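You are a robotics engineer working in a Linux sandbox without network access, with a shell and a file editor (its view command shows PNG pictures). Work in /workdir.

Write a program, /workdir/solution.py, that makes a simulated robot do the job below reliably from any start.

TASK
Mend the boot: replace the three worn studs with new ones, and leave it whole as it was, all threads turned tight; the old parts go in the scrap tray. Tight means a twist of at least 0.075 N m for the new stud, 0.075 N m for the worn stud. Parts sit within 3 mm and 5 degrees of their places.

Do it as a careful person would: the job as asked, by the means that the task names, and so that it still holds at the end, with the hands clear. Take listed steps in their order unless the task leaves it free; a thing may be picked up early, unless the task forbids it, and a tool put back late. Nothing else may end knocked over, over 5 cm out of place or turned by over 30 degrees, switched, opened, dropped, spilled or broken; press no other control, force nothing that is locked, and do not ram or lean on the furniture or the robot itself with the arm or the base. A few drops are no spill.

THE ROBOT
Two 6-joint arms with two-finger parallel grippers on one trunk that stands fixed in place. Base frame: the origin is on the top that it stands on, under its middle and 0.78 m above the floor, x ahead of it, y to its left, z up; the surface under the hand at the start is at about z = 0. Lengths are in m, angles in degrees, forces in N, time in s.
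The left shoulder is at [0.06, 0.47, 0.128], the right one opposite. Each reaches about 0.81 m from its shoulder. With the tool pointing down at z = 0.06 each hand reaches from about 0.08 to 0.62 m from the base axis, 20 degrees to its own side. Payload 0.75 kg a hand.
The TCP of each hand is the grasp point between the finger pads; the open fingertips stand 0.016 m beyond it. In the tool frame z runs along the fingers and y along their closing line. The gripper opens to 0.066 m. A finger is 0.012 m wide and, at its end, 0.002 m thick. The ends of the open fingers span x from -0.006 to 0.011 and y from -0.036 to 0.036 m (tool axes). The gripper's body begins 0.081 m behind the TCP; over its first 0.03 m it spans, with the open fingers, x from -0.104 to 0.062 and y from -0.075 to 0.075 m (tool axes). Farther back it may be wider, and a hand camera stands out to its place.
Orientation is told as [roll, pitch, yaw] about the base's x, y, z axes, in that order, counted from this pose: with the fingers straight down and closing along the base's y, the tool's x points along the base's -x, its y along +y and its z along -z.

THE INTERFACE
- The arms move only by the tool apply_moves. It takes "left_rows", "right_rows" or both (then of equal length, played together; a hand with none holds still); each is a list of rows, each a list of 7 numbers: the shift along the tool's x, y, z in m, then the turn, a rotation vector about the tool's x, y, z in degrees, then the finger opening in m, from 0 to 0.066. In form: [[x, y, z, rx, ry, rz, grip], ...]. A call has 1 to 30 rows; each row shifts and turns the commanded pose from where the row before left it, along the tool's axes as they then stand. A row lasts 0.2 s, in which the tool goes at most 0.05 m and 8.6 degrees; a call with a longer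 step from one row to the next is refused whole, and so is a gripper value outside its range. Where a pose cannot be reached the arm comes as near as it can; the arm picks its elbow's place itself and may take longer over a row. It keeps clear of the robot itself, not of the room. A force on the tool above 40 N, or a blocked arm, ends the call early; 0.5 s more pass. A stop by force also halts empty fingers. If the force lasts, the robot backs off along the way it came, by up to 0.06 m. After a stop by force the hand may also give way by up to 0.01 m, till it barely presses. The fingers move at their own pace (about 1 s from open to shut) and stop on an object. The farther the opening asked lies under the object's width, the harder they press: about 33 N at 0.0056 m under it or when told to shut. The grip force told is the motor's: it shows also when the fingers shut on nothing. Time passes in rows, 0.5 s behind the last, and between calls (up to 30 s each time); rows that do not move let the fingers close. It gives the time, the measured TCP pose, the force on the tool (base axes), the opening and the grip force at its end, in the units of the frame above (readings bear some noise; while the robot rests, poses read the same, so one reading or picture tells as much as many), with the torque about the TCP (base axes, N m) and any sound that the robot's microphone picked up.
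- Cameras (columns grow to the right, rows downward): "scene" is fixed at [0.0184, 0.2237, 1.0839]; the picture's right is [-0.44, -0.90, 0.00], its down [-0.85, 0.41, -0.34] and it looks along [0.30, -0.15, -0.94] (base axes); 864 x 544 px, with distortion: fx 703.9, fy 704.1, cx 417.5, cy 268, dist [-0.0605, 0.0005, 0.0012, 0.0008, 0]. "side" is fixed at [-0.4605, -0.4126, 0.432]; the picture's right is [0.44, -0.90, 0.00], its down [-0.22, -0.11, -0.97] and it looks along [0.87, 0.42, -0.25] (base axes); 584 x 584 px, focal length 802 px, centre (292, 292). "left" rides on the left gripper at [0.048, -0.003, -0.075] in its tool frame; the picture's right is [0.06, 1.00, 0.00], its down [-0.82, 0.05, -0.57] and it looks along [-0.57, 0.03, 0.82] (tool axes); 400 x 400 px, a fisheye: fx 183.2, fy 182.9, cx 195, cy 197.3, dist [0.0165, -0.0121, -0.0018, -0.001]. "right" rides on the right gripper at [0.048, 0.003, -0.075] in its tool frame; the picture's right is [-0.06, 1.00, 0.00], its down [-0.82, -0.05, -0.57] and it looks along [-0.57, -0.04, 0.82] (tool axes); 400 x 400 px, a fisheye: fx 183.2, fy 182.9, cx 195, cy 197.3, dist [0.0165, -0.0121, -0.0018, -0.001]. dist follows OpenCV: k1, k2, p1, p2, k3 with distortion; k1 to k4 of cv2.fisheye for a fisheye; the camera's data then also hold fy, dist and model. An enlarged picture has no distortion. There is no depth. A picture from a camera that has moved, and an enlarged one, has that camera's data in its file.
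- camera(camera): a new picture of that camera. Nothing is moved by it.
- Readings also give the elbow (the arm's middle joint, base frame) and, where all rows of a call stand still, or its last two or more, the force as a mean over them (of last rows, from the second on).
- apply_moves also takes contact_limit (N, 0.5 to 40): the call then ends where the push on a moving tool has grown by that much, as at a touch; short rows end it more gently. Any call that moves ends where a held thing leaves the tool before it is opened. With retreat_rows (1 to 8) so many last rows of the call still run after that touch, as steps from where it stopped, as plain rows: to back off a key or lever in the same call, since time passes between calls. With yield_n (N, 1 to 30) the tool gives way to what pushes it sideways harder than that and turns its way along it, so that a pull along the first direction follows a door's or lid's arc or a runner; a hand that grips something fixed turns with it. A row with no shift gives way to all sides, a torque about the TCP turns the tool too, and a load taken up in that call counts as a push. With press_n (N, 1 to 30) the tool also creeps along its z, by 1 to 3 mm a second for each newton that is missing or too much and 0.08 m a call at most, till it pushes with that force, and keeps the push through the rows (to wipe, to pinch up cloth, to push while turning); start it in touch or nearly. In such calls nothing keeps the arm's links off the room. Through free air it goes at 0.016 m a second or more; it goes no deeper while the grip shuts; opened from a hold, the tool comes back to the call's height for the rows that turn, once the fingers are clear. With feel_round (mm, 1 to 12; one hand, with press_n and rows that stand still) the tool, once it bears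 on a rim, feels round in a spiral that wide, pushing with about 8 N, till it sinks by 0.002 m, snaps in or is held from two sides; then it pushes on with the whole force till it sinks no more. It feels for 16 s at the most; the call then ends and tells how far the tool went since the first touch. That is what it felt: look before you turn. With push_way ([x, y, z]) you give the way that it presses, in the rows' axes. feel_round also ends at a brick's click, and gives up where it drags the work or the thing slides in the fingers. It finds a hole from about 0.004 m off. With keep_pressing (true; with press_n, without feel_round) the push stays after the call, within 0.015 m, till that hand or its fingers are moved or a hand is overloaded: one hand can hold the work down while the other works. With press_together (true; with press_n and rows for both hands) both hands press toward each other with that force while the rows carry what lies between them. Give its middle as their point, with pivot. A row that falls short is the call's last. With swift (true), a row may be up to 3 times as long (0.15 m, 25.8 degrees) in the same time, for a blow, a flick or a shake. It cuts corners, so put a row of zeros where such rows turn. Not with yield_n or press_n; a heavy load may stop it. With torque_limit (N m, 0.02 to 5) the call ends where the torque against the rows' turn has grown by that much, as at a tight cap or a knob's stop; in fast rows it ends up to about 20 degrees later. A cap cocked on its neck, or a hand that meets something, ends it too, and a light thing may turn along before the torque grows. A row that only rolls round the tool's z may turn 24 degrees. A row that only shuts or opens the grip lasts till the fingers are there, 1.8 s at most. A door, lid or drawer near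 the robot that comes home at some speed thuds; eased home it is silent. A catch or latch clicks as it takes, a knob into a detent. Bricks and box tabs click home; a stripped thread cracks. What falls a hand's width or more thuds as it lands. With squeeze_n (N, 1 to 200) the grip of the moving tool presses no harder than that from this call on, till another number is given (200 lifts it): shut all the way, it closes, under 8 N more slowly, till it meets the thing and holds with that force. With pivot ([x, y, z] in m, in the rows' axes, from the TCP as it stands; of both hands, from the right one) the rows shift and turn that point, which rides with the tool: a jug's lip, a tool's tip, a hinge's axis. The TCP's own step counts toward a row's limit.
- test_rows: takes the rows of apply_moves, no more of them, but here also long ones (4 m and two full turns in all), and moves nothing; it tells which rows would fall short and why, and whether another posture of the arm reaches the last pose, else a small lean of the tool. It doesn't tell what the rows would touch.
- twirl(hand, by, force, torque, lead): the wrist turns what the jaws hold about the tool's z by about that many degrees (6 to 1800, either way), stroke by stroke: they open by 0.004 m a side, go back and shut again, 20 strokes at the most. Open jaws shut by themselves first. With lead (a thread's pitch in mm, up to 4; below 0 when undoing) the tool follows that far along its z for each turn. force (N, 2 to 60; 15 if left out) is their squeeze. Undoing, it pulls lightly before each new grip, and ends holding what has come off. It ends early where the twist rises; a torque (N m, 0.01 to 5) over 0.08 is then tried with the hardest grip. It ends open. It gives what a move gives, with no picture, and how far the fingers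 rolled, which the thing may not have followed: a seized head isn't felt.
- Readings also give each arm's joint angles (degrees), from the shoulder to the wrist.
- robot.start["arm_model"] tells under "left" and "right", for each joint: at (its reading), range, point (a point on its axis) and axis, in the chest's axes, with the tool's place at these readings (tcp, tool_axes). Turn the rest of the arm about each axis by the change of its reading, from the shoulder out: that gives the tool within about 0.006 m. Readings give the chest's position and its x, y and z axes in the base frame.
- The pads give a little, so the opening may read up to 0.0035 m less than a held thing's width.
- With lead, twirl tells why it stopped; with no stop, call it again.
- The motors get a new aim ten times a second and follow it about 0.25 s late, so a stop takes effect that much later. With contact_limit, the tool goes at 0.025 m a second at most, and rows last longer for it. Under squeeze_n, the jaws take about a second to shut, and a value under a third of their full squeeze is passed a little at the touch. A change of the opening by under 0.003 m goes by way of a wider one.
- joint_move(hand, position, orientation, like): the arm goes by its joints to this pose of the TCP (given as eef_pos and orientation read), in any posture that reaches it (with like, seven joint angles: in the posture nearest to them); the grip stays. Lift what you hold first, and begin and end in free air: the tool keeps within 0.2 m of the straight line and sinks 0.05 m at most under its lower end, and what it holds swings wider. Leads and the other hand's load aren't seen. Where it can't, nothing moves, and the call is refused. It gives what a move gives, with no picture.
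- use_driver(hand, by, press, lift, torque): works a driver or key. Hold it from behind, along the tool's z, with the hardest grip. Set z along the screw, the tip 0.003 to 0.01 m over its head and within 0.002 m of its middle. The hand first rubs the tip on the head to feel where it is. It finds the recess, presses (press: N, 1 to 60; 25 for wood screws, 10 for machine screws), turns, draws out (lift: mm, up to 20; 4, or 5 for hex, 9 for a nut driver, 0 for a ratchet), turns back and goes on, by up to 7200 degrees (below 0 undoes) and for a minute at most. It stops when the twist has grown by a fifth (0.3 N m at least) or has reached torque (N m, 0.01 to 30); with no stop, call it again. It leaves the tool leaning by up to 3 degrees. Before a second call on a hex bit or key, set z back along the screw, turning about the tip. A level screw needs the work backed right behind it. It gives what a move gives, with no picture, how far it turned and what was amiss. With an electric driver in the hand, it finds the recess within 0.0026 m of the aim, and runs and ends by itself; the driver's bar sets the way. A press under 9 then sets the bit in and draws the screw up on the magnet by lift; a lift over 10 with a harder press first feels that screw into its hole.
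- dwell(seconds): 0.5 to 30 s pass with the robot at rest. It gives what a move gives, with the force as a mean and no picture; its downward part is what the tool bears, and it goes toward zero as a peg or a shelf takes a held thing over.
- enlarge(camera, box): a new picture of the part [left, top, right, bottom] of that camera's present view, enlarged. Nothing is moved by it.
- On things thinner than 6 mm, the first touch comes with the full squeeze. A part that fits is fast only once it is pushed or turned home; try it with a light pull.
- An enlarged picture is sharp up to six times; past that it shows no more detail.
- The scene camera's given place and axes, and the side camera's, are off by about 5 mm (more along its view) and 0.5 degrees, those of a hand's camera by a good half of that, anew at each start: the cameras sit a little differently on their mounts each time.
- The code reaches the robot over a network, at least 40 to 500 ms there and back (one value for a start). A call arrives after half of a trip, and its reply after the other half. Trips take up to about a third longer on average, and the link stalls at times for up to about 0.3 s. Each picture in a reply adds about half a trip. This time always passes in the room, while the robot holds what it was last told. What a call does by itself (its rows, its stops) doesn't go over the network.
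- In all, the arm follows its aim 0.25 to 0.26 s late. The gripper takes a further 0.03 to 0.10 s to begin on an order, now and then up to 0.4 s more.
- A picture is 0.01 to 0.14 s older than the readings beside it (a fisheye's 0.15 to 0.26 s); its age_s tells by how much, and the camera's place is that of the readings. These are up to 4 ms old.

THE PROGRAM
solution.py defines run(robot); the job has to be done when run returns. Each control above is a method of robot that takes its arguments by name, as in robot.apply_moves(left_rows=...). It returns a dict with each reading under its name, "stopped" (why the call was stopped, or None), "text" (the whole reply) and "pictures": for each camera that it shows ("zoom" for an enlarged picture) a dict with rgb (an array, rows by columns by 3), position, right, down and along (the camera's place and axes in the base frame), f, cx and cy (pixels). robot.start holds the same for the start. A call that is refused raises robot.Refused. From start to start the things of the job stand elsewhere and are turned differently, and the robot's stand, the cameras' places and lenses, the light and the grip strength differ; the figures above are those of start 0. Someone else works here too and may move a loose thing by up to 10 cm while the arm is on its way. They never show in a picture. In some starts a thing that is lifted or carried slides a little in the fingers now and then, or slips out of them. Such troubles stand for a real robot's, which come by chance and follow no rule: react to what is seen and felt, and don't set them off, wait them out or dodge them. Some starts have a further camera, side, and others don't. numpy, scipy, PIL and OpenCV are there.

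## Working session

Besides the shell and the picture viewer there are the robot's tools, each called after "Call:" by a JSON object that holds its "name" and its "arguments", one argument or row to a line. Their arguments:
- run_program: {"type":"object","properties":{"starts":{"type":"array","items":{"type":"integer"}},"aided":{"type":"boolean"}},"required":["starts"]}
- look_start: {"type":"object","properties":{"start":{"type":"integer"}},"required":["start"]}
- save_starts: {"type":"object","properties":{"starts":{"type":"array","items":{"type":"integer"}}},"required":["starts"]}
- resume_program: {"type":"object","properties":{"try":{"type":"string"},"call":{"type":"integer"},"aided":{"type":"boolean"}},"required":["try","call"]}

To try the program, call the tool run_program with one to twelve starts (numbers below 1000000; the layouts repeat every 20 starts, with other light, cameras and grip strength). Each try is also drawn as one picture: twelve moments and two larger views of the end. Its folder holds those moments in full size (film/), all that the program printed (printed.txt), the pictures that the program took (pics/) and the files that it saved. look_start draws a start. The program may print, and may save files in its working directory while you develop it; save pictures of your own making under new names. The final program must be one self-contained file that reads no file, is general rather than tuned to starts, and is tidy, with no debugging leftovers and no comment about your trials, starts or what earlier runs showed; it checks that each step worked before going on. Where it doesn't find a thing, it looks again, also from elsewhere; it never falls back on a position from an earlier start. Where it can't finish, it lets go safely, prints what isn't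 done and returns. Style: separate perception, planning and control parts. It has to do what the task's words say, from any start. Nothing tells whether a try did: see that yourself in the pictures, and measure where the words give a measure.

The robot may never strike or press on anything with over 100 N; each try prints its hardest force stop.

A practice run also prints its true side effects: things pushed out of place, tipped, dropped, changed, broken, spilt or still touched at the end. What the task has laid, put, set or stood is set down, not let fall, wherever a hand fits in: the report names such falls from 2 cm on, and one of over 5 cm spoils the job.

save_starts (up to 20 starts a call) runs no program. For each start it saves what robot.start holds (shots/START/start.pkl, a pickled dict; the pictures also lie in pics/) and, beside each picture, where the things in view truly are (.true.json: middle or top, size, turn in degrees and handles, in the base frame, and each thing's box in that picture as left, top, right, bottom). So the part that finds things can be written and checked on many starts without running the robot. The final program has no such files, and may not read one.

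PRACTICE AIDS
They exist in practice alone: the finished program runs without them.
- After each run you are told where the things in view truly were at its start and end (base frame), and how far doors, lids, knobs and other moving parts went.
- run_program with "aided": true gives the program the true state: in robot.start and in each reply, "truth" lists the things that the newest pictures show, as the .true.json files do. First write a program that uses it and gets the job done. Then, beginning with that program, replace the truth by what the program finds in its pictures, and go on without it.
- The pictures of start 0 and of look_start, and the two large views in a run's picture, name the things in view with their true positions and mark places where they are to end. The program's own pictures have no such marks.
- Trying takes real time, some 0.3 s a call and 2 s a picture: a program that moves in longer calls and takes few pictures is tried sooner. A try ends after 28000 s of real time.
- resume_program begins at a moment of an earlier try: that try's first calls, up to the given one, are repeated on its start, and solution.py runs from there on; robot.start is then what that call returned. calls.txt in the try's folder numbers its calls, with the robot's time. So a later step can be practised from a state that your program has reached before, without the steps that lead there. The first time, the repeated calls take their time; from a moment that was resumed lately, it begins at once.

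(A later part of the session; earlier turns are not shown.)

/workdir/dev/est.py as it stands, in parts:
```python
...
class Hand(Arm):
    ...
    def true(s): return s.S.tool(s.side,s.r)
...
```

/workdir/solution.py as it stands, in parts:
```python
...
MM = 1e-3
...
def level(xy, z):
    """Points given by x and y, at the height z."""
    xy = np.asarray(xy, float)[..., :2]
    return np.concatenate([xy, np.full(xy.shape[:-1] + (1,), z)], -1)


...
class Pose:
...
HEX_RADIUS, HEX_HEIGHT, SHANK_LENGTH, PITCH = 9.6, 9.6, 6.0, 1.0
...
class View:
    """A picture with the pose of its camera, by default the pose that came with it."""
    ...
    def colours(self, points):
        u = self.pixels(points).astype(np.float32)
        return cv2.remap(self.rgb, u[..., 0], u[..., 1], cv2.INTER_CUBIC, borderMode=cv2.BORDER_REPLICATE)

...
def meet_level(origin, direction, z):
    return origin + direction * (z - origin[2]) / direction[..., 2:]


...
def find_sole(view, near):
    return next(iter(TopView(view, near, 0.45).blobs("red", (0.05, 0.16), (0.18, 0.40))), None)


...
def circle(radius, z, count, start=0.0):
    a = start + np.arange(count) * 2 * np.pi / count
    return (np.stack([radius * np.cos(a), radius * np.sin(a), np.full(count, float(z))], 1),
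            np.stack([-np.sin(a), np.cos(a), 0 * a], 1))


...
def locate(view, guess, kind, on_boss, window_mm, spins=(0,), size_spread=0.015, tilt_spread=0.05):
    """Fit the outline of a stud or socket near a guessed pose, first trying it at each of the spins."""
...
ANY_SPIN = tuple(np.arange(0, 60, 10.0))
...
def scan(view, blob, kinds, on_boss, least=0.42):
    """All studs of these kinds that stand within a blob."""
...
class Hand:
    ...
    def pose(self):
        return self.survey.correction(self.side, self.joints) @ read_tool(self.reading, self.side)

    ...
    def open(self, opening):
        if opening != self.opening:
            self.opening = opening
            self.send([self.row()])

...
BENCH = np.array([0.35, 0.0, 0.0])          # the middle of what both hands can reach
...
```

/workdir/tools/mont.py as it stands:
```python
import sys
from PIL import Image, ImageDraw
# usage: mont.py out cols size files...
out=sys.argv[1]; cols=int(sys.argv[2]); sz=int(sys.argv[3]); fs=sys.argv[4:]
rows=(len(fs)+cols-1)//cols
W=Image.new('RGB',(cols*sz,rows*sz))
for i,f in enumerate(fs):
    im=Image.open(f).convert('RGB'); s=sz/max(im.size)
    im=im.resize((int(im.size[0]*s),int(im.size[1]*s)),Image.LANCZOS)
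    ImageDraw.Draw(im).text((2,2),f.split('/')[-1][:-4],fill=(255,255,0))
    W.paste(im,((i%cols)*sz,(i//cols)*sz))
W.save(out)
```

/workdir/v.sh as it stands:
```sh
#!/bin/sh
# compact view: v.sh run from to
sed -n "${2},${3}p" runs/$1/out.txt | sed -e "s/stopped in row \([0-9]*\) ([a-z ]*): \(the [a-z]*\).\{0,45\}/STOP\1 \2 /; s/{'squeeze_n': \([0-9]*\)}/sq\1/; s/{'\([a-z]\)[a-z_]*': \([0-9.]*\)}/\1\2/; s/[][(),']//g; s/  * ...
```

```bash
cd /workdir && grep -n "at mouth" runs/016_start1/out.txt runs/016_start19/out.txt runs/016_start16/out.txt; n=$(grep -n "at mouth" runs/016_start1/out.txt | head -1 | cut -d: -f1); sh v.sh 016_start1 $((n-22)) $((n+22)) | cut -c1-150
```

```text
runs/016_start1/out.txt:141:    at mouth [-0.3 -0.2  7. ]
runs/016_start1/out.txt:345:    at mouth [-0.  -1.8  3.4]
runs/016_start1/out.txt:576:    at mouth [0.1 0.3 5.4]
runs/016_start19/out.txt:136:    at mouth [0.  0.  6.2]
runs/016_start19/out.txt:360:    at mouth [-0.6 -0.5  4.8]
runs/016_start19/out.txt:587:    at mouth [-0.4 -0.3  3.6]
runs/016_start16/out.txt:133:    at mouth [ 0.4 -0.2  5.6]
runs/016_start16/out.txt:331:    at mouth [-1.1  0.8  3.8]
 #100 t177 l n1 sq200 251.2 191.6 27.1 L0.2 w-118 el118 g15.5 F -2.1 4.7 1.4 Tz 0.00 new 0.255 0.19 0.032 -179.0 0 
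 #101 t179 l n5 253.2 187.6 45.5 L2.8 w-118 el118 g15.5 F 1.7 -2.3 -2.6 Tz -0.02 new 0.257 0.186 0.051 -179.0 3 
 #102 t182 l n14 253.4 190.2 207.7 L3.2 w-118 el97 g15.5 F 1.2 -0.9 -1.8 Tz -0.00 new 0.256 0.19 0.215 -179.0 4 
 #103 t184 l n3 253. 190.1 210.3 L3.2 w-63 el96 g15.5 F 2.4 -3.3 -0.2 Tz -0.00 new 0.255 0.19 0.218 126.0 3 
 #104 t185 l n5 352.9 133.3 206.9 L0.4 w-62 el66 g15.5 F -4.8 4.5 -3. Tz -0.02 new 0.356 0.134 0.214 131.0 0 
 LOOK left vis 0 1 2 4 5 6 8 2w:0.2 8n:0.4 6n:0.6 4sZ:0.0/1.8 1n:0.3 5wZ:0.1/0.3 0n:0.6 own 0. 0. -0.1 0.1 -0. 0. lev 138.1 24.0 brd 0. 0.4 -0.2
 held 0.65 -0.1 0.3 17.3 -0.3 -0.5 0. guess 0.4 -0.1 17.9 0.1 0.2 -0. 
 #109 t189 l n5 355.6 133. 207.1 L0.5 w-157 el65 g15.5 F -4.5 4.3 -2.9 Tz 0.02 new 0.358 0.134 0.214 -134.0 0 
 #110 t191 l n2 355.4 134. 169.6 L3.3 w-158 el78 g15.5 F 5. -6.8 0.7 Tz 0.01 new 0.358 0.134 0.177 -133.0 4 
 LOOK left vis 3 3nZ:0.0/0.5 own 0. 0.1 0.1 0.1 -0. 0. lev 137.7 23.7 brd 0. 0.1 -0.3
 held 0.609 0.1 0.3 17.3 -1. 0.1 0. guess -0.1 0.3 17.3 -0.3 -0.5 0. 
 #114 t194 l n4 357.1 138.1 158. L1.7 w-158 el78 g15.5 F -1.6 1.4 0.7 Tz 0.02 new 0.36 0.137 0.165 -132.0 2 
 #115 t195 l n1 359.4 138.5 156.7 L2.1 w-158 el78 g15.5 F -1.1 0.7 2. Tz 0.00 new 0.362 0.138 0.164 -132.0 3 
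 #116 t196 l n1 356.4 135.8 155.6 L1.8 w-158 el78 g15.5 F -1.4 2.1 0. Tz 0.00 new 0.359 0.135 0.162 -133.0 2 
 settle 3 0. 0.6 2.3 0.43
 #117 t197 l n2 356.6 136. 147.9 L1.2 w-158 el78 g15.5 F -2.3 1.9 -1.3 Tz 0.01 new 0.359 0.135 0.155 -133.0 2 
 #118 t198 l n2 356.7 136. 147.8 L1.3 w-158 el78 g15.5 F 2. -1.8 -2.1 Tz -0.03 new 0.359 0.135 0.155 -133.0 2 
 #119 t199 l n1 356.5 136. 149.8 L1.4 w-158 el78 g15.5 F 4.2 -4.7 -1. Tz 0.00 new 0.359 0.135 0.157 -133.0 2 
 settle 3 0.2 0. 0.1 0.432
 #120 t200 l n5 356.5 135.8 147. L1.3 w-158 el78 g15.5 F -3.5 3.5 -0.3 Tz 0.02 new 0.359 0.135 0.154 -133.0 0 
 #121 t202 l n3 356.4 135.7 147. L1.3 w-158 el78 g15.5 F -0.1 0.1 7.5 Tz -0.03 new 0.359 0.135 0.154 -133.0 0 
 #122 t203 l n3 356.5 135.7 147. L1.3 w-158 el78 g15.5 F -5.5 6.7 8.3 Tz 0.04 new 0.359 0.135 0.154 -133.0 0 
 at mouth -0.3 -0.2 7. 
 #123 t206 l n12 356.4 135.7 146.5 L1.2 w-69 el78 g15.5 F -1.8 2.9 11.3 Tz 0.05 new 0.359 0.135 0.153 138.0 0 
 #124 t207 l n1 sq200 356.4 135.7 146.5 L1.2 w-69 el78 g15.5 F -1.8 1.7 11.3 Tz 0.05 new 0.359 0.135 0.153 138.0 0 
 #125 t209 l n5 356.5 135.7 146.5 L1.2 w-69 el78 g15.4 F 6.8 -6.2 4.3 Tz 0.01 new 0.359 0.135 0.153 137.0 0 
 #126 t210 l n3 356.4 135.7 146.5 L1.3 w-69 el78 g15.5 F 5. -6.5 -4. Tz -0.02 new 0.359 0.135 0.153 137.0 0 
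 #127 t212 l n3 356.4 135.7 146.5 L1.3 w-69 el78 g15.5 F 8. -8. -7.9 Tz 0.02 new 0.359 0.135 0.153 137.0 0 
 #128 t213 l n3 356.4 135.8 146.5 L1.3 w-69 el78 g15.5 F 9.3 -9.8 -11. Tz -0.02 new 0.359 0.135 0.153 137.0 0 
 #129 t215 l n3 356.4 135.7 146.5 L1.3 w-69 el78 g15.5 F 10.9 -12. -8.6 Tz 0.02 new 0.359 0.135 0.153 137.0 0 
 #130 t216 l n1 356.3 135.7 146.6 L1.3 w-69 el78 g15.5 F -0.7 0.2 2.4 Tz -0.01 new 0.359 0.135 0.153 137.0 0 
 #131 t217 l n1 356.2 136. 146.5 L1.4 w-69 el78 g29.6 F -3.4 4.7 -1.7 Tz 0.01 
 #132 t218 l n3 356. 136.4 146.5 L1.3 w-128 el78 g29.6 F 1.7 -1.7 1.9 Tz 0.03 
 #133 t219 l n2 355.1 135. 146.3 L0.1 w-128 el78 g29.6 F 3.5 -4.2 0. Tz 0.04 
 #134 t220 l n1 356.1 136. 147.1 L0.4 w-128 el78 g29.6 F 3.6 -4. -2. Tz 0.03 
 #135 t221 l n1 357.2 135.3 149.6 L1.0 w-128 el78 g29.6 F 3.8 -5.3 1.4 Tz 0.00 
 settle 3 -0.6 0.4 -0.7 1.06
 #136 t223 l n1 sq20 356.5 135.8 149.8 L0.9 w-128 el78 g15.8 F 4. -5.5 2.4 Tz 0.01 new 0.359 0.135 0.153 138.0 0 
 #137 t228 l n13 t0.07 356.6 135.7 149.5 L1.2 w150 el78 g15.8 F 2. -3.6 0. Tz 0.06 new 0.359 0.135 0.153 -140.0 0 
 done 367
 #138 t229 l n1 357.6 136.1 150. L1.3 w150 el78 g28.7 F 1.8 -3.2 -0.4 Tz 0.03 
 #139 t232 l n14 358.2 136.1 150.4 L1.4 w-150 el78 g28.7 F 1.5 -1.6 -0.8 Tz 0.01 
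 #140 t233 l n2 357.3 135.5 150.3 L1.3 w-150 el78 g28.7 F -2.8 2. -0.8 Tz -0.02 
 #141 t234 l n1 357.6 135.8 148.1 L1.0 w-150 el78 g28.7 F 0.3 1. 2.1 Tz 0.02 
 settle 2 -0.9 -0.1 0. 1.03
```

```bash
cd /workdir && ls runs; ls shots | wc -l; ls shots | tr '\n' ' '; ls tools dev; cat runs/016_start16/pics/004_zoom.json | head -c 600; python3 tools/mont.py /tmp/m.png 4 420 runs/016_start16/pics/004_zoom.png runs/016_start0/pics/004_zoom.png runs/016_start1/pics/004_zoom.png runs/016_start19/pics/004_zoom.png
```

```text
002_start0
003_start0
004_start1
005_start0
006_start0
007_start0
008_start0
009_start0
010_start0
011_start0
012_start1
012_start3
013_start117
013_start158
013_start22
013_start43
013_start67
013_start90
014_start0
014_start1
015_start0
016_start0
016_start1
016_start16
016_start19
20
0 1 10 11 12 13 14 15 16 17 18 19 2 3 4 5 6 7 8 9 dev:
O.pkl
a1.py
a2.py
base.py
c1.py
e1.py
e2.py
e3.py
e4.py
e5.py
e6.py
e7.py
e8.py
e9.py
est.py
kin.py
look.py
t1.py
t2.py
t3.py
t4.py
t5.py
t6.py
vis.py
x1.py

tools:
mont.py
plot.py
{"position": [0.1036, -0.1741, 1.1016], "right": [0.9252, -0.3795, 0.0], "down": [-0.356, -0.868, -0.346], "along": [0.1313, 0.3201, -0.9382], "f": 1935.6, "cx": 175.3, "cy": 306.8, "age_s": 0.097}Traceback (most recent call last):
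  File "/workdir/tools/mont.py", line 8, in <module>
    im=Image.open(f).convert('RGB'); s=sz/max(im.size)
       ~~~~~~~~~~^^^
    fp = builtins.open(filename, "rb")
FileNotFoundError: [Errno 2] No such file or directory: 'runs/016_start1/pics/004_zoom.png'
```

View /tmp/m.png

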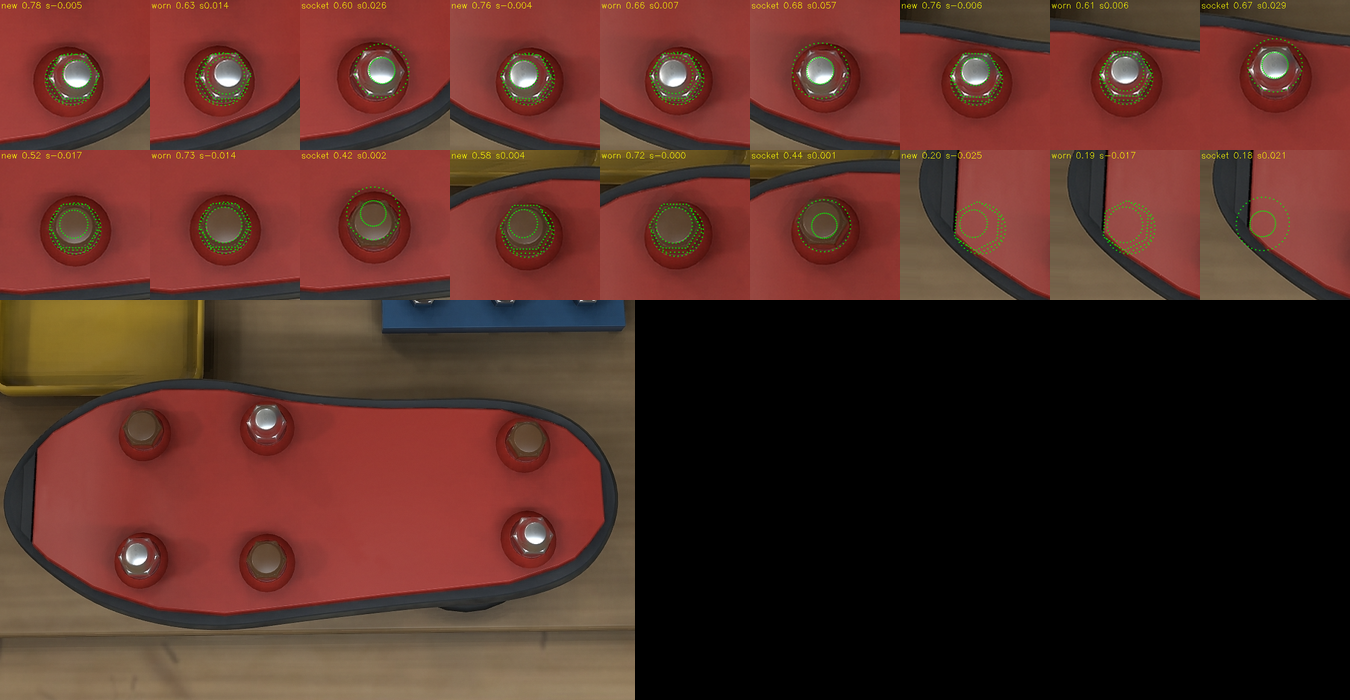

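```bash
cd /workdir && for r in runs/01[2-6]_*; do f=$(ls $r/pics/*_zoom.png 2>/dev/null | head -1); echo $f; done > /tmp/zl; cat /tmp/zl; python3 tools/mont.py /tmp/m.png 5 330 $(grep -v '014_\|015_' /tmp/zl); cat dev/t6.py | head -40
```

```text
runs/013_start117/pics/003_zoom.png
runs/013_start158/pics/003_zoom.png
runs/013_start22/pics/003_zoom.png
runs/013_start43/pics/003_zoom.png
runs/013_start67/pics/003_zoom.png
runs/013_start90/pics/003_zoom.png
runs/014_start0/pics/004_zoom.png
runs/014_start1/pics/007_zoom.png

runs/016_start0/pics/004_zoom.png
runs/016_start1/pics/007_zoom.png
runs/016_start16/pics/004_zoom.png
runs/016_start19/pics/004_zoom.png
import sys; sys.path.insert(0,'/workdir')
from solution import *
for run_ in ('009','010'):
    L=pickle.load(open('runs/%s_start0/log.pkl'%run_,'rb')); S,W=load_state('runs/%s_start0/state.pkl'%run_,0); h='right'
    m=S.get((h,'mount')); C=S.mount[h][0]+m[:3]; Rc=rv(m[3:])@S.mount[h][1]; dbg=[]
    F=np.diag([1,-1,-1.])
    for l in L:
        if l['tag']=='held':
            o=locate(l['pic'],F@C,F@Rc,F@np.array([0,0,.0206]),'new',np.arange(0,60,7.5),5,False,dbg)
            d=Rc@o['ray']; ref=np.array([0,0,.0206])+F@o['ref']; t=(ref[2]-C[2])/d[2]; D=np.linalg.norm(ref-C)/(1+o['size'])
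            print(run_,'score %.2f yaw %.0f size %.3f'%(o['score'],o['yaw'],o['size']),(C+t*d)*1e3,'by size',(C+D*d-F@o['ref'])*1e3)
    for key in [(h,'bias'),(h,'flex'),(h,'mount')]: print(key,S.get(key))
    for l in S.looks: print(l['q'],S.get(l['key'])*[1e3,1e3,1e3,1,1,1],{i:round(o['res'],1) for i,o in l['obs'].items()})
    print([S.point(w)*1e3 for w in W])
    sheet(dbg,'/tmp/m%s.png'%run_,3,400)
```

View /tmp/m.png

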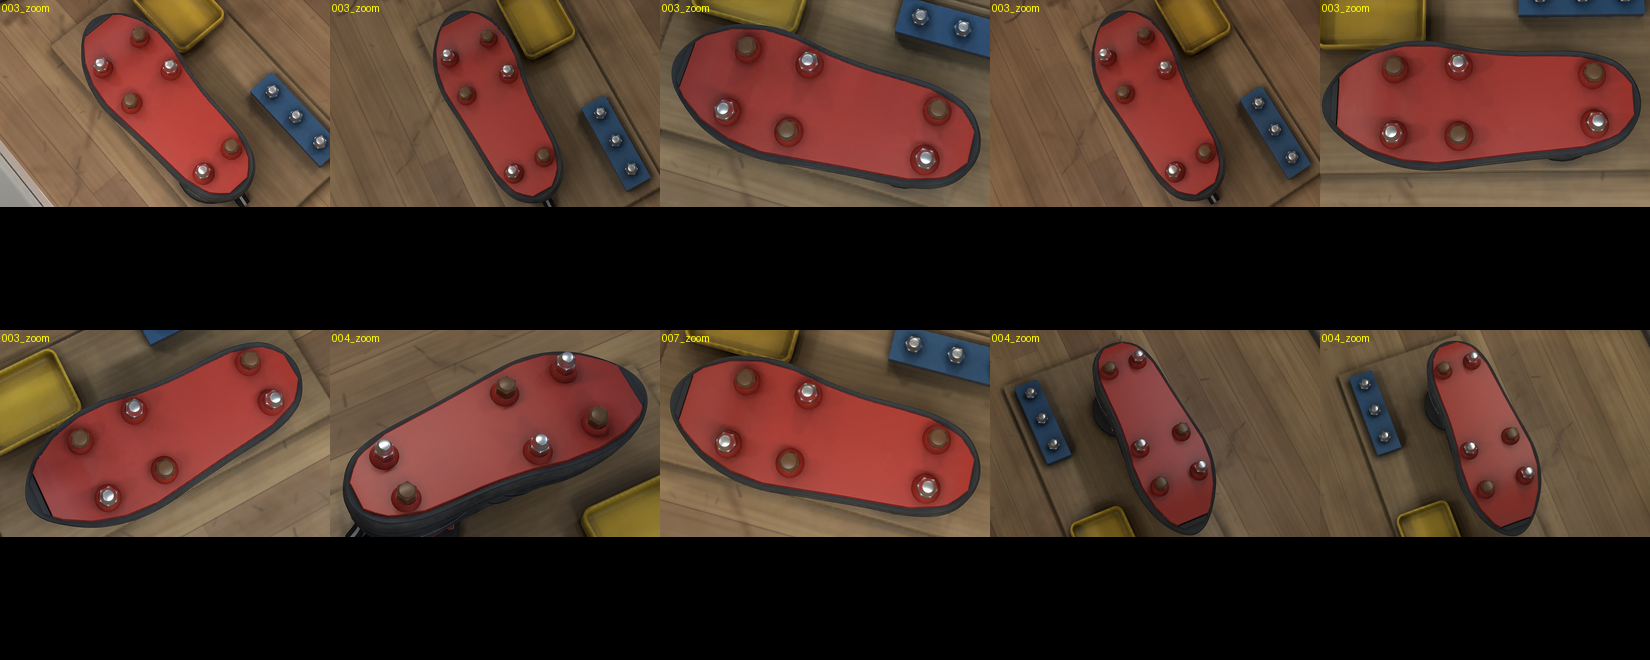

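```bash
cd /workdir && cat > dev/k1.py <<'EOF'
import sys, json, glob; sys.path.insert(0,'/workdir')
from solution import *
from PIL import Image
def pic(f):
    d=json.load(open(f[:-4]+'.json')); d['rgb']=np.array(Image.open(f).convert('RGB')); return d
for z in [l.strip() for l in open('/tmp/zl') if l.strip() and '014_' not in l]:
    sc=sorted(glob.glob(z.rsplit('/',1)[0]+'/*_scene.png')); sc=[s for s in sc if s<z][-1]
    V=View(pic(sc)); Z=View(pic(z),V.pose)
    sole=find_sole(V,level(BENCH,.13))
    fits=scan(Z,sole,('new','worn'),True)
    print(z)
    for f in sorted(fits,key=lambda f:(round(f.pose.p[0]/.04),f.pose.p[1])):
        seat=meet_level(V.pose.p,f.pose.p-V.pose.p,.13)
        s={k:locate(Z,Pose(seat,np.eye(3)),k,True,6,ANY_SPIN,.06) for k in ('new','worn')}
        pts=np.vstack([circle(r,HEX_HEIGHT+2,24)[0] for r in (2,3.5,5,6.5,7.5)])*MM
        c=Z.colours((s['worn'].pose@pts)[None])[0].astype(np.float32)
        ring=Z.colours((s['worn'].pose@(circle(16,-5,24)[0]*MM))[None])[0].astype(float)
        hsv=cv2.cvtColor(c[None]/255,cv2.COLOR_RGB2HSV)[0]
        brown=((hsv[:,0]>14)&(hsv[:,0]<50)&(hsv[:,1]>.2)).mean()
        print('  ',f.kind,'%.2f %.2f'%(s['new'].score,s['worn'].score),'brown %.2f'%brown,'shine %.2f'%(np.percentile(c.min(1),90)/np.median(ring[:,0])), 'contrast %.2f'%(np.percentile(c[:,1],90)/np.percentile(c[:,1],10)))
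EOF
python3 dev/k1.py
```

```text
runs/013_start117/pics/003_zoom.png
   worn 0.50 0.60 brown 0.98 shine 0.53 contrast 1.38
   new 0.66 0.56 brown 0.12 shine 1.49 contrast 3.58
   worn 0.55 0.67 brown 0.99 shine 0.55 contrast 1.59
   new 0.68 0.55 brown 0.17 shine 1.79 contrast 4.08
   worn 0.52 0.66 brown 0.97 shine 0.53 contrast 1.49
   new 0.72 0.59 brown 0.19 shine 1.59 contrast 3.85
runs/013_start158/pics/003_zoom.png
   worn 0.49 0.58 brown 0.98 shine 0.55 contrast 1.44
   new 0.66 0.54 brown 0.13 shine 1.65 contrast 3.71
   worn 0.53 0.66 brown 1.00 shine 0.57 contrast 1.62
   new 0.62 0.50 brown 0.14 shine 2.05 contrast 4.57
   worn 0.51 0.62 brown 0.98 shine 0.59 contrast 1.60
   new 0.74 0.58 brown 0.19 shine 1.96 contrast 4.39
runs/013_start22/pics/003_zoom.png
   worn 0.52 0.65 brown 1.00 shine 0.54 contrast 1.25
   new 0.81 0.66 brown 0.02 shine 1.56 contrast 3.47
   worn 0.54 0.71 brown 1.00 shine 0.59 contrast 1.50
   new 0.78 0.66 brown 0.09 shine 2.03 contrast 4.28
   worn 0.57 0.77 brown 0.98 shine 0.66 contrast 1.62
   new 0.76 0.62 brown 0.10 shine 1.86 contrast 3.98
runs/013_start43/pics/003_zoom.png
   worn 0.56 0.63 brown 0.96 shine 0.52 contrast 1.33
   new 0.64 0.53 brown 0.15 shine 1.56 contrast 3.55
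   worn 0.52 0.65 brown 1.00 shine 0.57 contrast 1.81
   new 0.63 0.44 brown 0.14 shine 1.86 contrast 3.93
   worn 0.50 0.62 brown 0.99 shine 0.54 contrast 1.66
   new 0.73 0.61 brown 0.20 shine 1.90 contrast 4.71
runs/013_start67/pics/003_zoom.png
   worn 0.58 0.72 brown 1.00 shine 0.53 contrast 1.38
   new 0.78 0.60 brown 0.06 shine 1.51 contrast 3.80
   worn 0.59 0.71 brown 1.00 shine 0.53 contrast 1.39
   new 0.72 0.66 brown 0.17 shine 2.01 contrast 4.57
   worn 0.50 0.72 brown 0.94 shine 0.65 contrast 1.76
   new 0.77 0.63 brown 0.17 shine 1.92 contrast 4.41
runs/013_start90/pics/003_zoom.png
   worn 0.50 0.68 brown 1.00 shine 0.63 contrast 1.46
   new 0.78 0.66 brown 0.03 shine 1.64 contrast 3.98
   worn 0.54 0.66 brown 0.99 shine 0.58 contrast 1.45
   new 0.80 0.64 brown 0.12 shine 1.90 contrast 4.06
   worn 0.52 0.74 brown 0.98 shine 0.67 contrast 1.85
   new 0.75 0.63 brown 0.09 shine 1.77 contrast 3.74
runs/016_start0/pics/004_zoom.png
   worn 0.54 0.71 brown 0.94 shine 0.65 contrast 1.54
   new 0.70 0.57 brown 0.02 shine 1.96 contrast 4.51
   worn 0.60 0.71 brown 1.00 shine 0.69 contrast 1.97
   new 0.72 0.57 brown 0.05 shine 2.20 contrast 4.15
   worn 0.57 0.72 brown 0.97 shine 0.72 contrast 1.85
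   new 0.64 0.55 brown 0.15 shine 1.76 contrast 4.06
runs/016_start1/pics/007_zoom.png
   new 0.77 0.60 brown 0.07 shine 1.48 contrast 3.62
   worn 0.51 0.65 brown 1.00 shine 0.47 contrast 1.35
   worn 0.56 0.73 brown 1.00 shine 0.50 contrast 1.50
   new 0.79 0.67 brown 0.16 shine 1.87 contrast 4.05
   worn 0.51 0.73 brown 1.00 shine 0.61 contrast 1.83
   new 0.76 0.62 brown 0.17 shine 1.67 contrast 3.94
runs/016_start16/pics/004_zoom.png
   worn 0.57 0.65 brown 0.86 shine 0.79 contrast 2.06
   new 0.61 0.50 brown 0.13 shine 1.98 contrast 4.43
   worn 0.43 0.58 brown 0.95 shine 0.68 contrast 1.80
   new 0.55 0.46 brown 0.12 shine 2.13 contrast 4.83
   new 0.54 0.62 brown 0.85 shine 0.72 contrast 2.19
   new 0.54 0.45 brown 0.06 shine 2.09 contrast 4.36
runs/016_start19/pics/004_zoom.png
   worn 0.53 0.62 brown 1.00 shine 0.75 contrast 2.04
   new 0.55 0.45 brown 0.07 shine 2.02 contrast 4.60
   worn 0.45 0.57 brown 0.99 shine 0.64 contrast 1.92
   new 0.47 0.33 brown 0.07 shine 2.16 contrast 4.66
   worn 0.50 0.57 brown 1.00 shine 0.67 contrast 2.15
   new 0.50 0.42 brown 0.07 shine 1.95 contrast 4.43
```

```bash
cd /workdir && for r in 016_start1 016_start19 016_start16; do grep -E "done|tight" runs/$r/out.txt | grep -v undone | tr -d '\n' | sed 's/  */ /g; s/done //g'; echo; done; n=$(grep -n "tight" runs/016_start19/out.txt | tail -1 | cut -d: -f1); sh v.sh 016_start19 $((n-28)) $((n+2)) | cut -c1-150
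```

```text
 367 667 967 1.27e+03 1.57e+03 1.87e+03 2.09e+03 2.15e+03 tight True 9 366 666 966 1.27e+03 1.57e+03 1.87e+03 2.09e+03 2.16e+03 2.16e+03 tight True 1.7 368 668 969 1.27e+03 1.57e+03 1.87e+03 2.09e+03 2.15e+03 tight True 15.3
 366 667 967 1.27e+03 1.57e+03 1.87e+03 2.09e+03 2.14e+03 tight True 17.1 352 651 951 1.25e+03 1.55e+03 1.85e+03 2.09e+03 2.14e+03 2.16e+03 tight True 16.3 352 652 952 1.25e+03 1.55e+03 1.85e+03 2.09e+03 2.14e+03 2.15e+03 tight True 15.9
 365 664 964 1.26e+03 1.56e+03 1.86e+03 2.09e+03 2.15e+03 tight True 14.6 365 666 966 1.26e+03 1.56e+03 1.86e+03 2.09e+03 2.15e+03 tight True 13.2
 #548 t869 l n14 354.9 -0.6 142.2 L1.6 w-150 el32 g28.8 F -3. 3.6 -1.1 Tz 0.01 
 #549 t871 l n2 354.2 -0. 138.1 L1.2 w-150 el33 g28.8 F -1.3 0.4 -3.1 Tz 0.02 
 #550 t872 l n2 355.7 -2.4 142.8 L2.2 w-151 el33 g28.8 F 6.4 -10.6 2.6 Tz -0.01 
 #551 t872 l n1 354.3 -0.4 143.1 L2.4 w-150 el35 g28.8 F 7.7 -12.9 3.3 Tz -0.01 
 settle 3 0.6 -0.3 0.9 0.472
 #552 t874 l n1 sq20 353.5 -0.1 143.6 L2.3 w-150 el35 g15.4 F 7.1 -12.4 3.1 Tz 0.01 new 0.352 -0.001 0.148 29.0 0 
 #553 t878 l n11 t0.07 352.9 -0.8 143.5 L2.5 w87 el36 g15.4 F 0.8 -1.4 -0.1 Tz -0.02 new 0.352 -0.001 0.148 152.0 0 
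 done 2.09e+03
 #554 t880 l n7 t0.05 353. -0.4 143.5 L2.4 w140 el36 g15.7 F -3.7 4.1 -3.4 Tz 0.10 new 0.352 -0.001 0.148 99.0 0 
 done 2.14e+03
 #555 t881 l n1 355.3 -0.1 147.4 L2.8 w141 el35 g28.9 F 2.3 -4.1 0.8 Tz 0.00 
 #556 t884 l n11 354.8 0. 150.9 L2.9 w-99 el34 g28.9 F 3.7 -3.8 3.8 Tz 0.01 
 #557 t885 l n2 355.3 -0.7 146.5 L2.8 w-100 el34 g28.9 F 0.6 -1.6 2.7 Tz 0.01 
 #558 t886 l n1 355.7 -1.7 143.4 L2.2 w-100 el33 g28.9 F -6.4 10.1 -3.8 Tz 0.03 
 settle 2 -0.8 0.9 -0.1 0.422
 #559 t888 l n1 sq20 353.6 -0.8 143.3 L1.5 w-100 el32 g15.7 F 1.8 -3.5 9.2 Tz -0.04 new 0.352 -0.001 0.148 99.0 0 
 #560 t889 l n15 t0.05 353.6 -0.7 143.3 L1.6 w-96 el32 g15.8 F -2.1 3.5 -1.8 Tz -0.12 STOP3 the torque 52 -0.001 0.148 95.0 0 
 done 2.15e+03
 #561 t890 l n1 sq200 353.5 -0.7 143.3 L1.6 w-97 el32 g15.4 F -2.4 3.6 -1.9 Tz -0.03 new 0.352 -0.001 0.148 95.0 0 
 #562 t891 l n3 353.5 -0.7 143.3 L1.5 w-96 el32 g15.4 F -5.5 10.3 -6.8 Tz 0.07 new 0.352 -0.001 0.148 94.0 0 
 #563 t892 l n3 353.6 -0.7 143.3 L1.6 w-94 el33 g15.4 F 4.3 -5.5 3.3 Tz 0.18 new 0.352 -0.001 0.148 93.0 0 
 #564 t894 l n3 353.5 -0.6 143.3 L1.6 w-92 el33 g15.4 F -4.2 5.3 -5.1 Tz 0.12 new 0.352 -0.001 0.148 92.0 0 
 #565 t895 l n3 353.5 -0.6 143.3 L1.6 w-90 el33 g15.4 F -2.9 5.4 -4.6 Tz 0.13 new 0.352 -0.001 0.148 90.0 0 
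 #566 t896 l n3 353.5 -0.7 143.4 L1.4 w-88 el32 g15.4 F -5.4 8.3 -6.8 Tz 0.11 new 0.352 -0.001 0.148 88.0 0 
 #567 t897 l n3 353.6 -0.6 143.3 L1.8 w-86 el33 g15.4 F 5.1 -9.9 7.6 Tz 0.12 new 0.352 -0.001 0.148 86.0 0 
 #568 t898 l n3 353.5 -0.6 143.4 L1.6 w-84 el33 g15.4 F -4.8 8.6 -6. Tz 0.15 new 0.352 -0.001 0.148 84.0 0 
 #569 t900 l n3 353.5 -0.6 143.4 L1.3 w-82 el32 g15.4 F -6.6 9.1 -6.3 Tz 0.18 new 0.352 -0.001 0.148 82.0 0 
 #570 t901 l n3 353.6 -0.7 143.3 L1.4 w-81 el32 g15.4 F 4.2 -7.4 8.1 Tz 0.26 new 0.352 -0.001 0.148 81.0 0 
 tight True 15.9
 #571 t902 l n1 353.9 -1.4 139.7 L1.4 w-79 el32 g28.6 F 5.1 -8.1 3.1 Tz -0.00 
 #572 t905 l n12 354.9 -1.6 267.2 L19.1 w-79 el33 g28.6 F -0.8 -0.2 -2.7 Tz 0.01 
```

```bash
cd /workdir && python3 - <<'EOF'
import json,glob
for s in (0,5,16):
    d=json.load(open(glob.glob(f'shots/{s}/pics/*scene*.true.json')[0]))
    for t in (d if isinstance(d,list) else d.get('things',d)):
        if s==0 or 'stud' not in t['name']: print(s,{k:v for k,v in t.items() if k not in('box',)})
EOF
```

```text
0 {'name': 'new stud', 'centre': [0.405, 0.035, 0.148], 'size': [0.019, 0.017, 0.026], 'yaw': 180.0, 'tilt': 0, 'foot_top_z': [0.135, 0.16]}
0 {'name': 'new stud', 'centre': [0.255, 0.09, 0.032], 'size': [0.019, 0.017, 0.026], 'yaw': 180.0, 'tilt': 0, 'foot_top_z': [0.02, 0.045]}
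0 {'name': 'new stud', 'centre': [0.255, 0.043, 0.032], 'size': [0.019, 0.017, 0.026], 'yaw': 180.0, 'tilt': 0, 'foot_top_z': [0.02, 0.045]}
0 {'name': 'new stud', 'centre': [0.35, -0.091, 0.148], 'size': [0.019, 0.017, 0.026], 'yaw': 180.0, 'tilt': 0, 'foot_top_z': [0.135, 0.16]}
0 {'name': 'new stud', 'centre': [0.412, -0.151, 0.148], 'size': [0.019, 0.017, 0.026], 'yaw': 180.0, 'tilt': 0, 'foot_top_z': [0.135, 0.16]}
0 {'name': 'new stud', 'centre': [0.255, -0.004, 0.032], 'size': [0.019, 0.017, 0.026], 'yaw': 180.0, 'tilt': 0, 'foot_top_z': [0.02, 0.045]}
0 {'name': 'worn stud', 'centre': [0.36, 0.035, 0.145], 'size': [0.019, 0.017, 0.02], 'yaw': 180.0, 'tilt': 0, 'foot_top_z': [0.135, 0.155]}
0 {'name': 'worn stud', 'centre': [0.414, -0.091, 0.145], 'size': [0.019, 0.017, 0.02], 'yaw': 180.0, 'tilt': 0, 'foot_top_z': [0.135, 0.155]}
0 {'name': 'worn stud', 'centre': [0.352, -0.151, 0.145], 'size': [0.019, 0.017, 0.02], 'yaw': 180.0, 'tilt': 0, 'foot_top_z': [0.135, 0.155]}
0 {'name': 'scrap tray', 'top': [0.268, -0.19, 0.016], 'size': [0.079, 0.114], 'yaw': 180.0}
0 {'name': 'black football boot', 'centre': [0.383, -0.071, 0.078], 'size': [0.119, 0.309, 0.126], 'yaw': 180.0, 'tilt': 0, 'foot_top_z': [0.016, 0.141]}
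0 {'name': 'scrap tray', 'centre': [0.268, -0.19, 0.023], 'size': [0.085, 0.12, 0.022], 'yaw': 180.0, 'tilt': 0, 'foot_top_z': [0.012, 0.034]}
0 {'name': 'iron last', 'centre': [0.33, -0.07, 0.051], 'size': [0.22, 0.4, 0.101], 'yaw': 180.0, 'tilt': 0, 'foot_top_z': [0.0, 0.101]}
0 {'name': 'microfibre cloth', 'centre': [0.37, 0.57, 0.006], 'corners': [[0.505, 0.451, 0.004], [0.49, 0.7, 0.004], [0.236, 0.681, 0.005], [0.247, 0.441, 0.003]], 'top_z': 0.027}
0 {'name': 'sponge', 'centre': [0.29, 0.3, 0.016], 'corners': [[0.339, 0.322, 0.003], [0.251, 0.337, 0.003], [0.241, 0.278, 0.017], [0.329, 0.263, 0.029]], 'top_z': 0.032}
0 {'name': 'nail brush', 'centre': [0.45, 0.3, 0.017], 'size': [0.095, 0.036, 0.034], 'yaw': 10.0, 'tilt': 0, 'foot_top_z': [0.0, 0.034]}
5 {'name': 'scrap tray', 'top': [0.268, -0.09, 0.016], 'size': [0.079, 0.114], 'yaw': 180.0}
5 {'name': 'black football boot', 'centre': [0.383, 0.029, 0.078], 'size': [0.119, 0.309, 0.126], 'yaw': 180.0, 'tilt': 0, 'foot_top_z': [0.016, 0.141]}
5 {'name': 'scrap tray', 'centre': [0.268, -0.09, 0.023], 'size': [0.085, 0.12, 0.022], 'yaw': 180.0, 'tilt': 0, 'foot_top_z': [0.012, 0.034]}
5 {'name': 'iron last', 'centre': [0.33, 0.03, 0.051], 'size': [0.22, 0.4, 0.101], 'yaw': 180.0, 'tilt': 0, 'foot_top_z': [0.0, 0.101]}
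5 {'name': 'loafer', 'centre': [0.36, -0.32, 0.042], 'size': [0.297, 0.102, 0.083], 'yaw': 0.0, 'tilt': 0, 'foot_top_z': [0.0, 0.083]}
5 {'name': 'sponge', 'centre': [0.29, 0.4, 0.016], 'corners': [[0.339, 0.422, 0.003], [0.251, 0.437, 0.003], [0.241, 0.378, 0.017], [0.329, 0.363, 0.029]], 'top_z': 0.032}
5 {'name': 'spray bottle trigger', 'centre': [0.616, 0.363, 0.225], 'handles': [[0.609, 0.365, 0.22]], 'moves': 'turns', 'axis': [-0.34, -0.94, 0.0], 'pivot': [0.619, 0.361, 0.248], 'now': -0.0, 'shut_open': [0.0, 20.0]}
16 {'name': 'scrap tray', 'top': [0.268, 0.01, 0.016], 'size': [0.079, 0.114], 'yaw': 180.0}
16 {'name': 'black football boot', 'centre': [0.383, 0.129, 0.078], 'size': [0.119, 0.309, 0.126], 'yaw': 180.0, 'tilt': 0, 'foot_top_z': [0.016, 0.141]}
16 {'name': 'iron last', 'centre': [0.33, 0.13, 0.051], 'size': [0.22, 0.4, 0.101], 'yaw': 180.0, 'tilt': 0, 'foot_top_z': [0.0, 0.101]}
16 {'name': 'loafer', 'centre': [0.36, -0.34, 0.042], 'size': [0.297, 0.102, 0.083], 'yaw': 0.0, 'tilt': 0, 'foot_top_z': [0.0, 0.083]}
16 {'name': 'scrap tray', 'centre': [0.268, 0.01, 0.023], 'size': [0.085, 0.12, 0.022], 'yaw': 180.0, 'tilt': 0, 'foot_top_z': [0.012, 0.034]}
16 {'name': 'loafer', 'centre': [0.36, -0.22, 0.042], 'size': [0.297, 0.102, 0.083], 'yaw': 0.0, 'tilt': 0, 'foot_top_z': [0.0, 0.083]}
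16 {'name': 'sponge', 'centre': [0.29, 0.5, 0.016], 'corners': [[0.339, 0.522, 0.003], [0.251, 0.537, 0.003], [0.241, 0.478, 0.017], [0.329, 0.463, 0.029]], 'top_z': 0.032}
```

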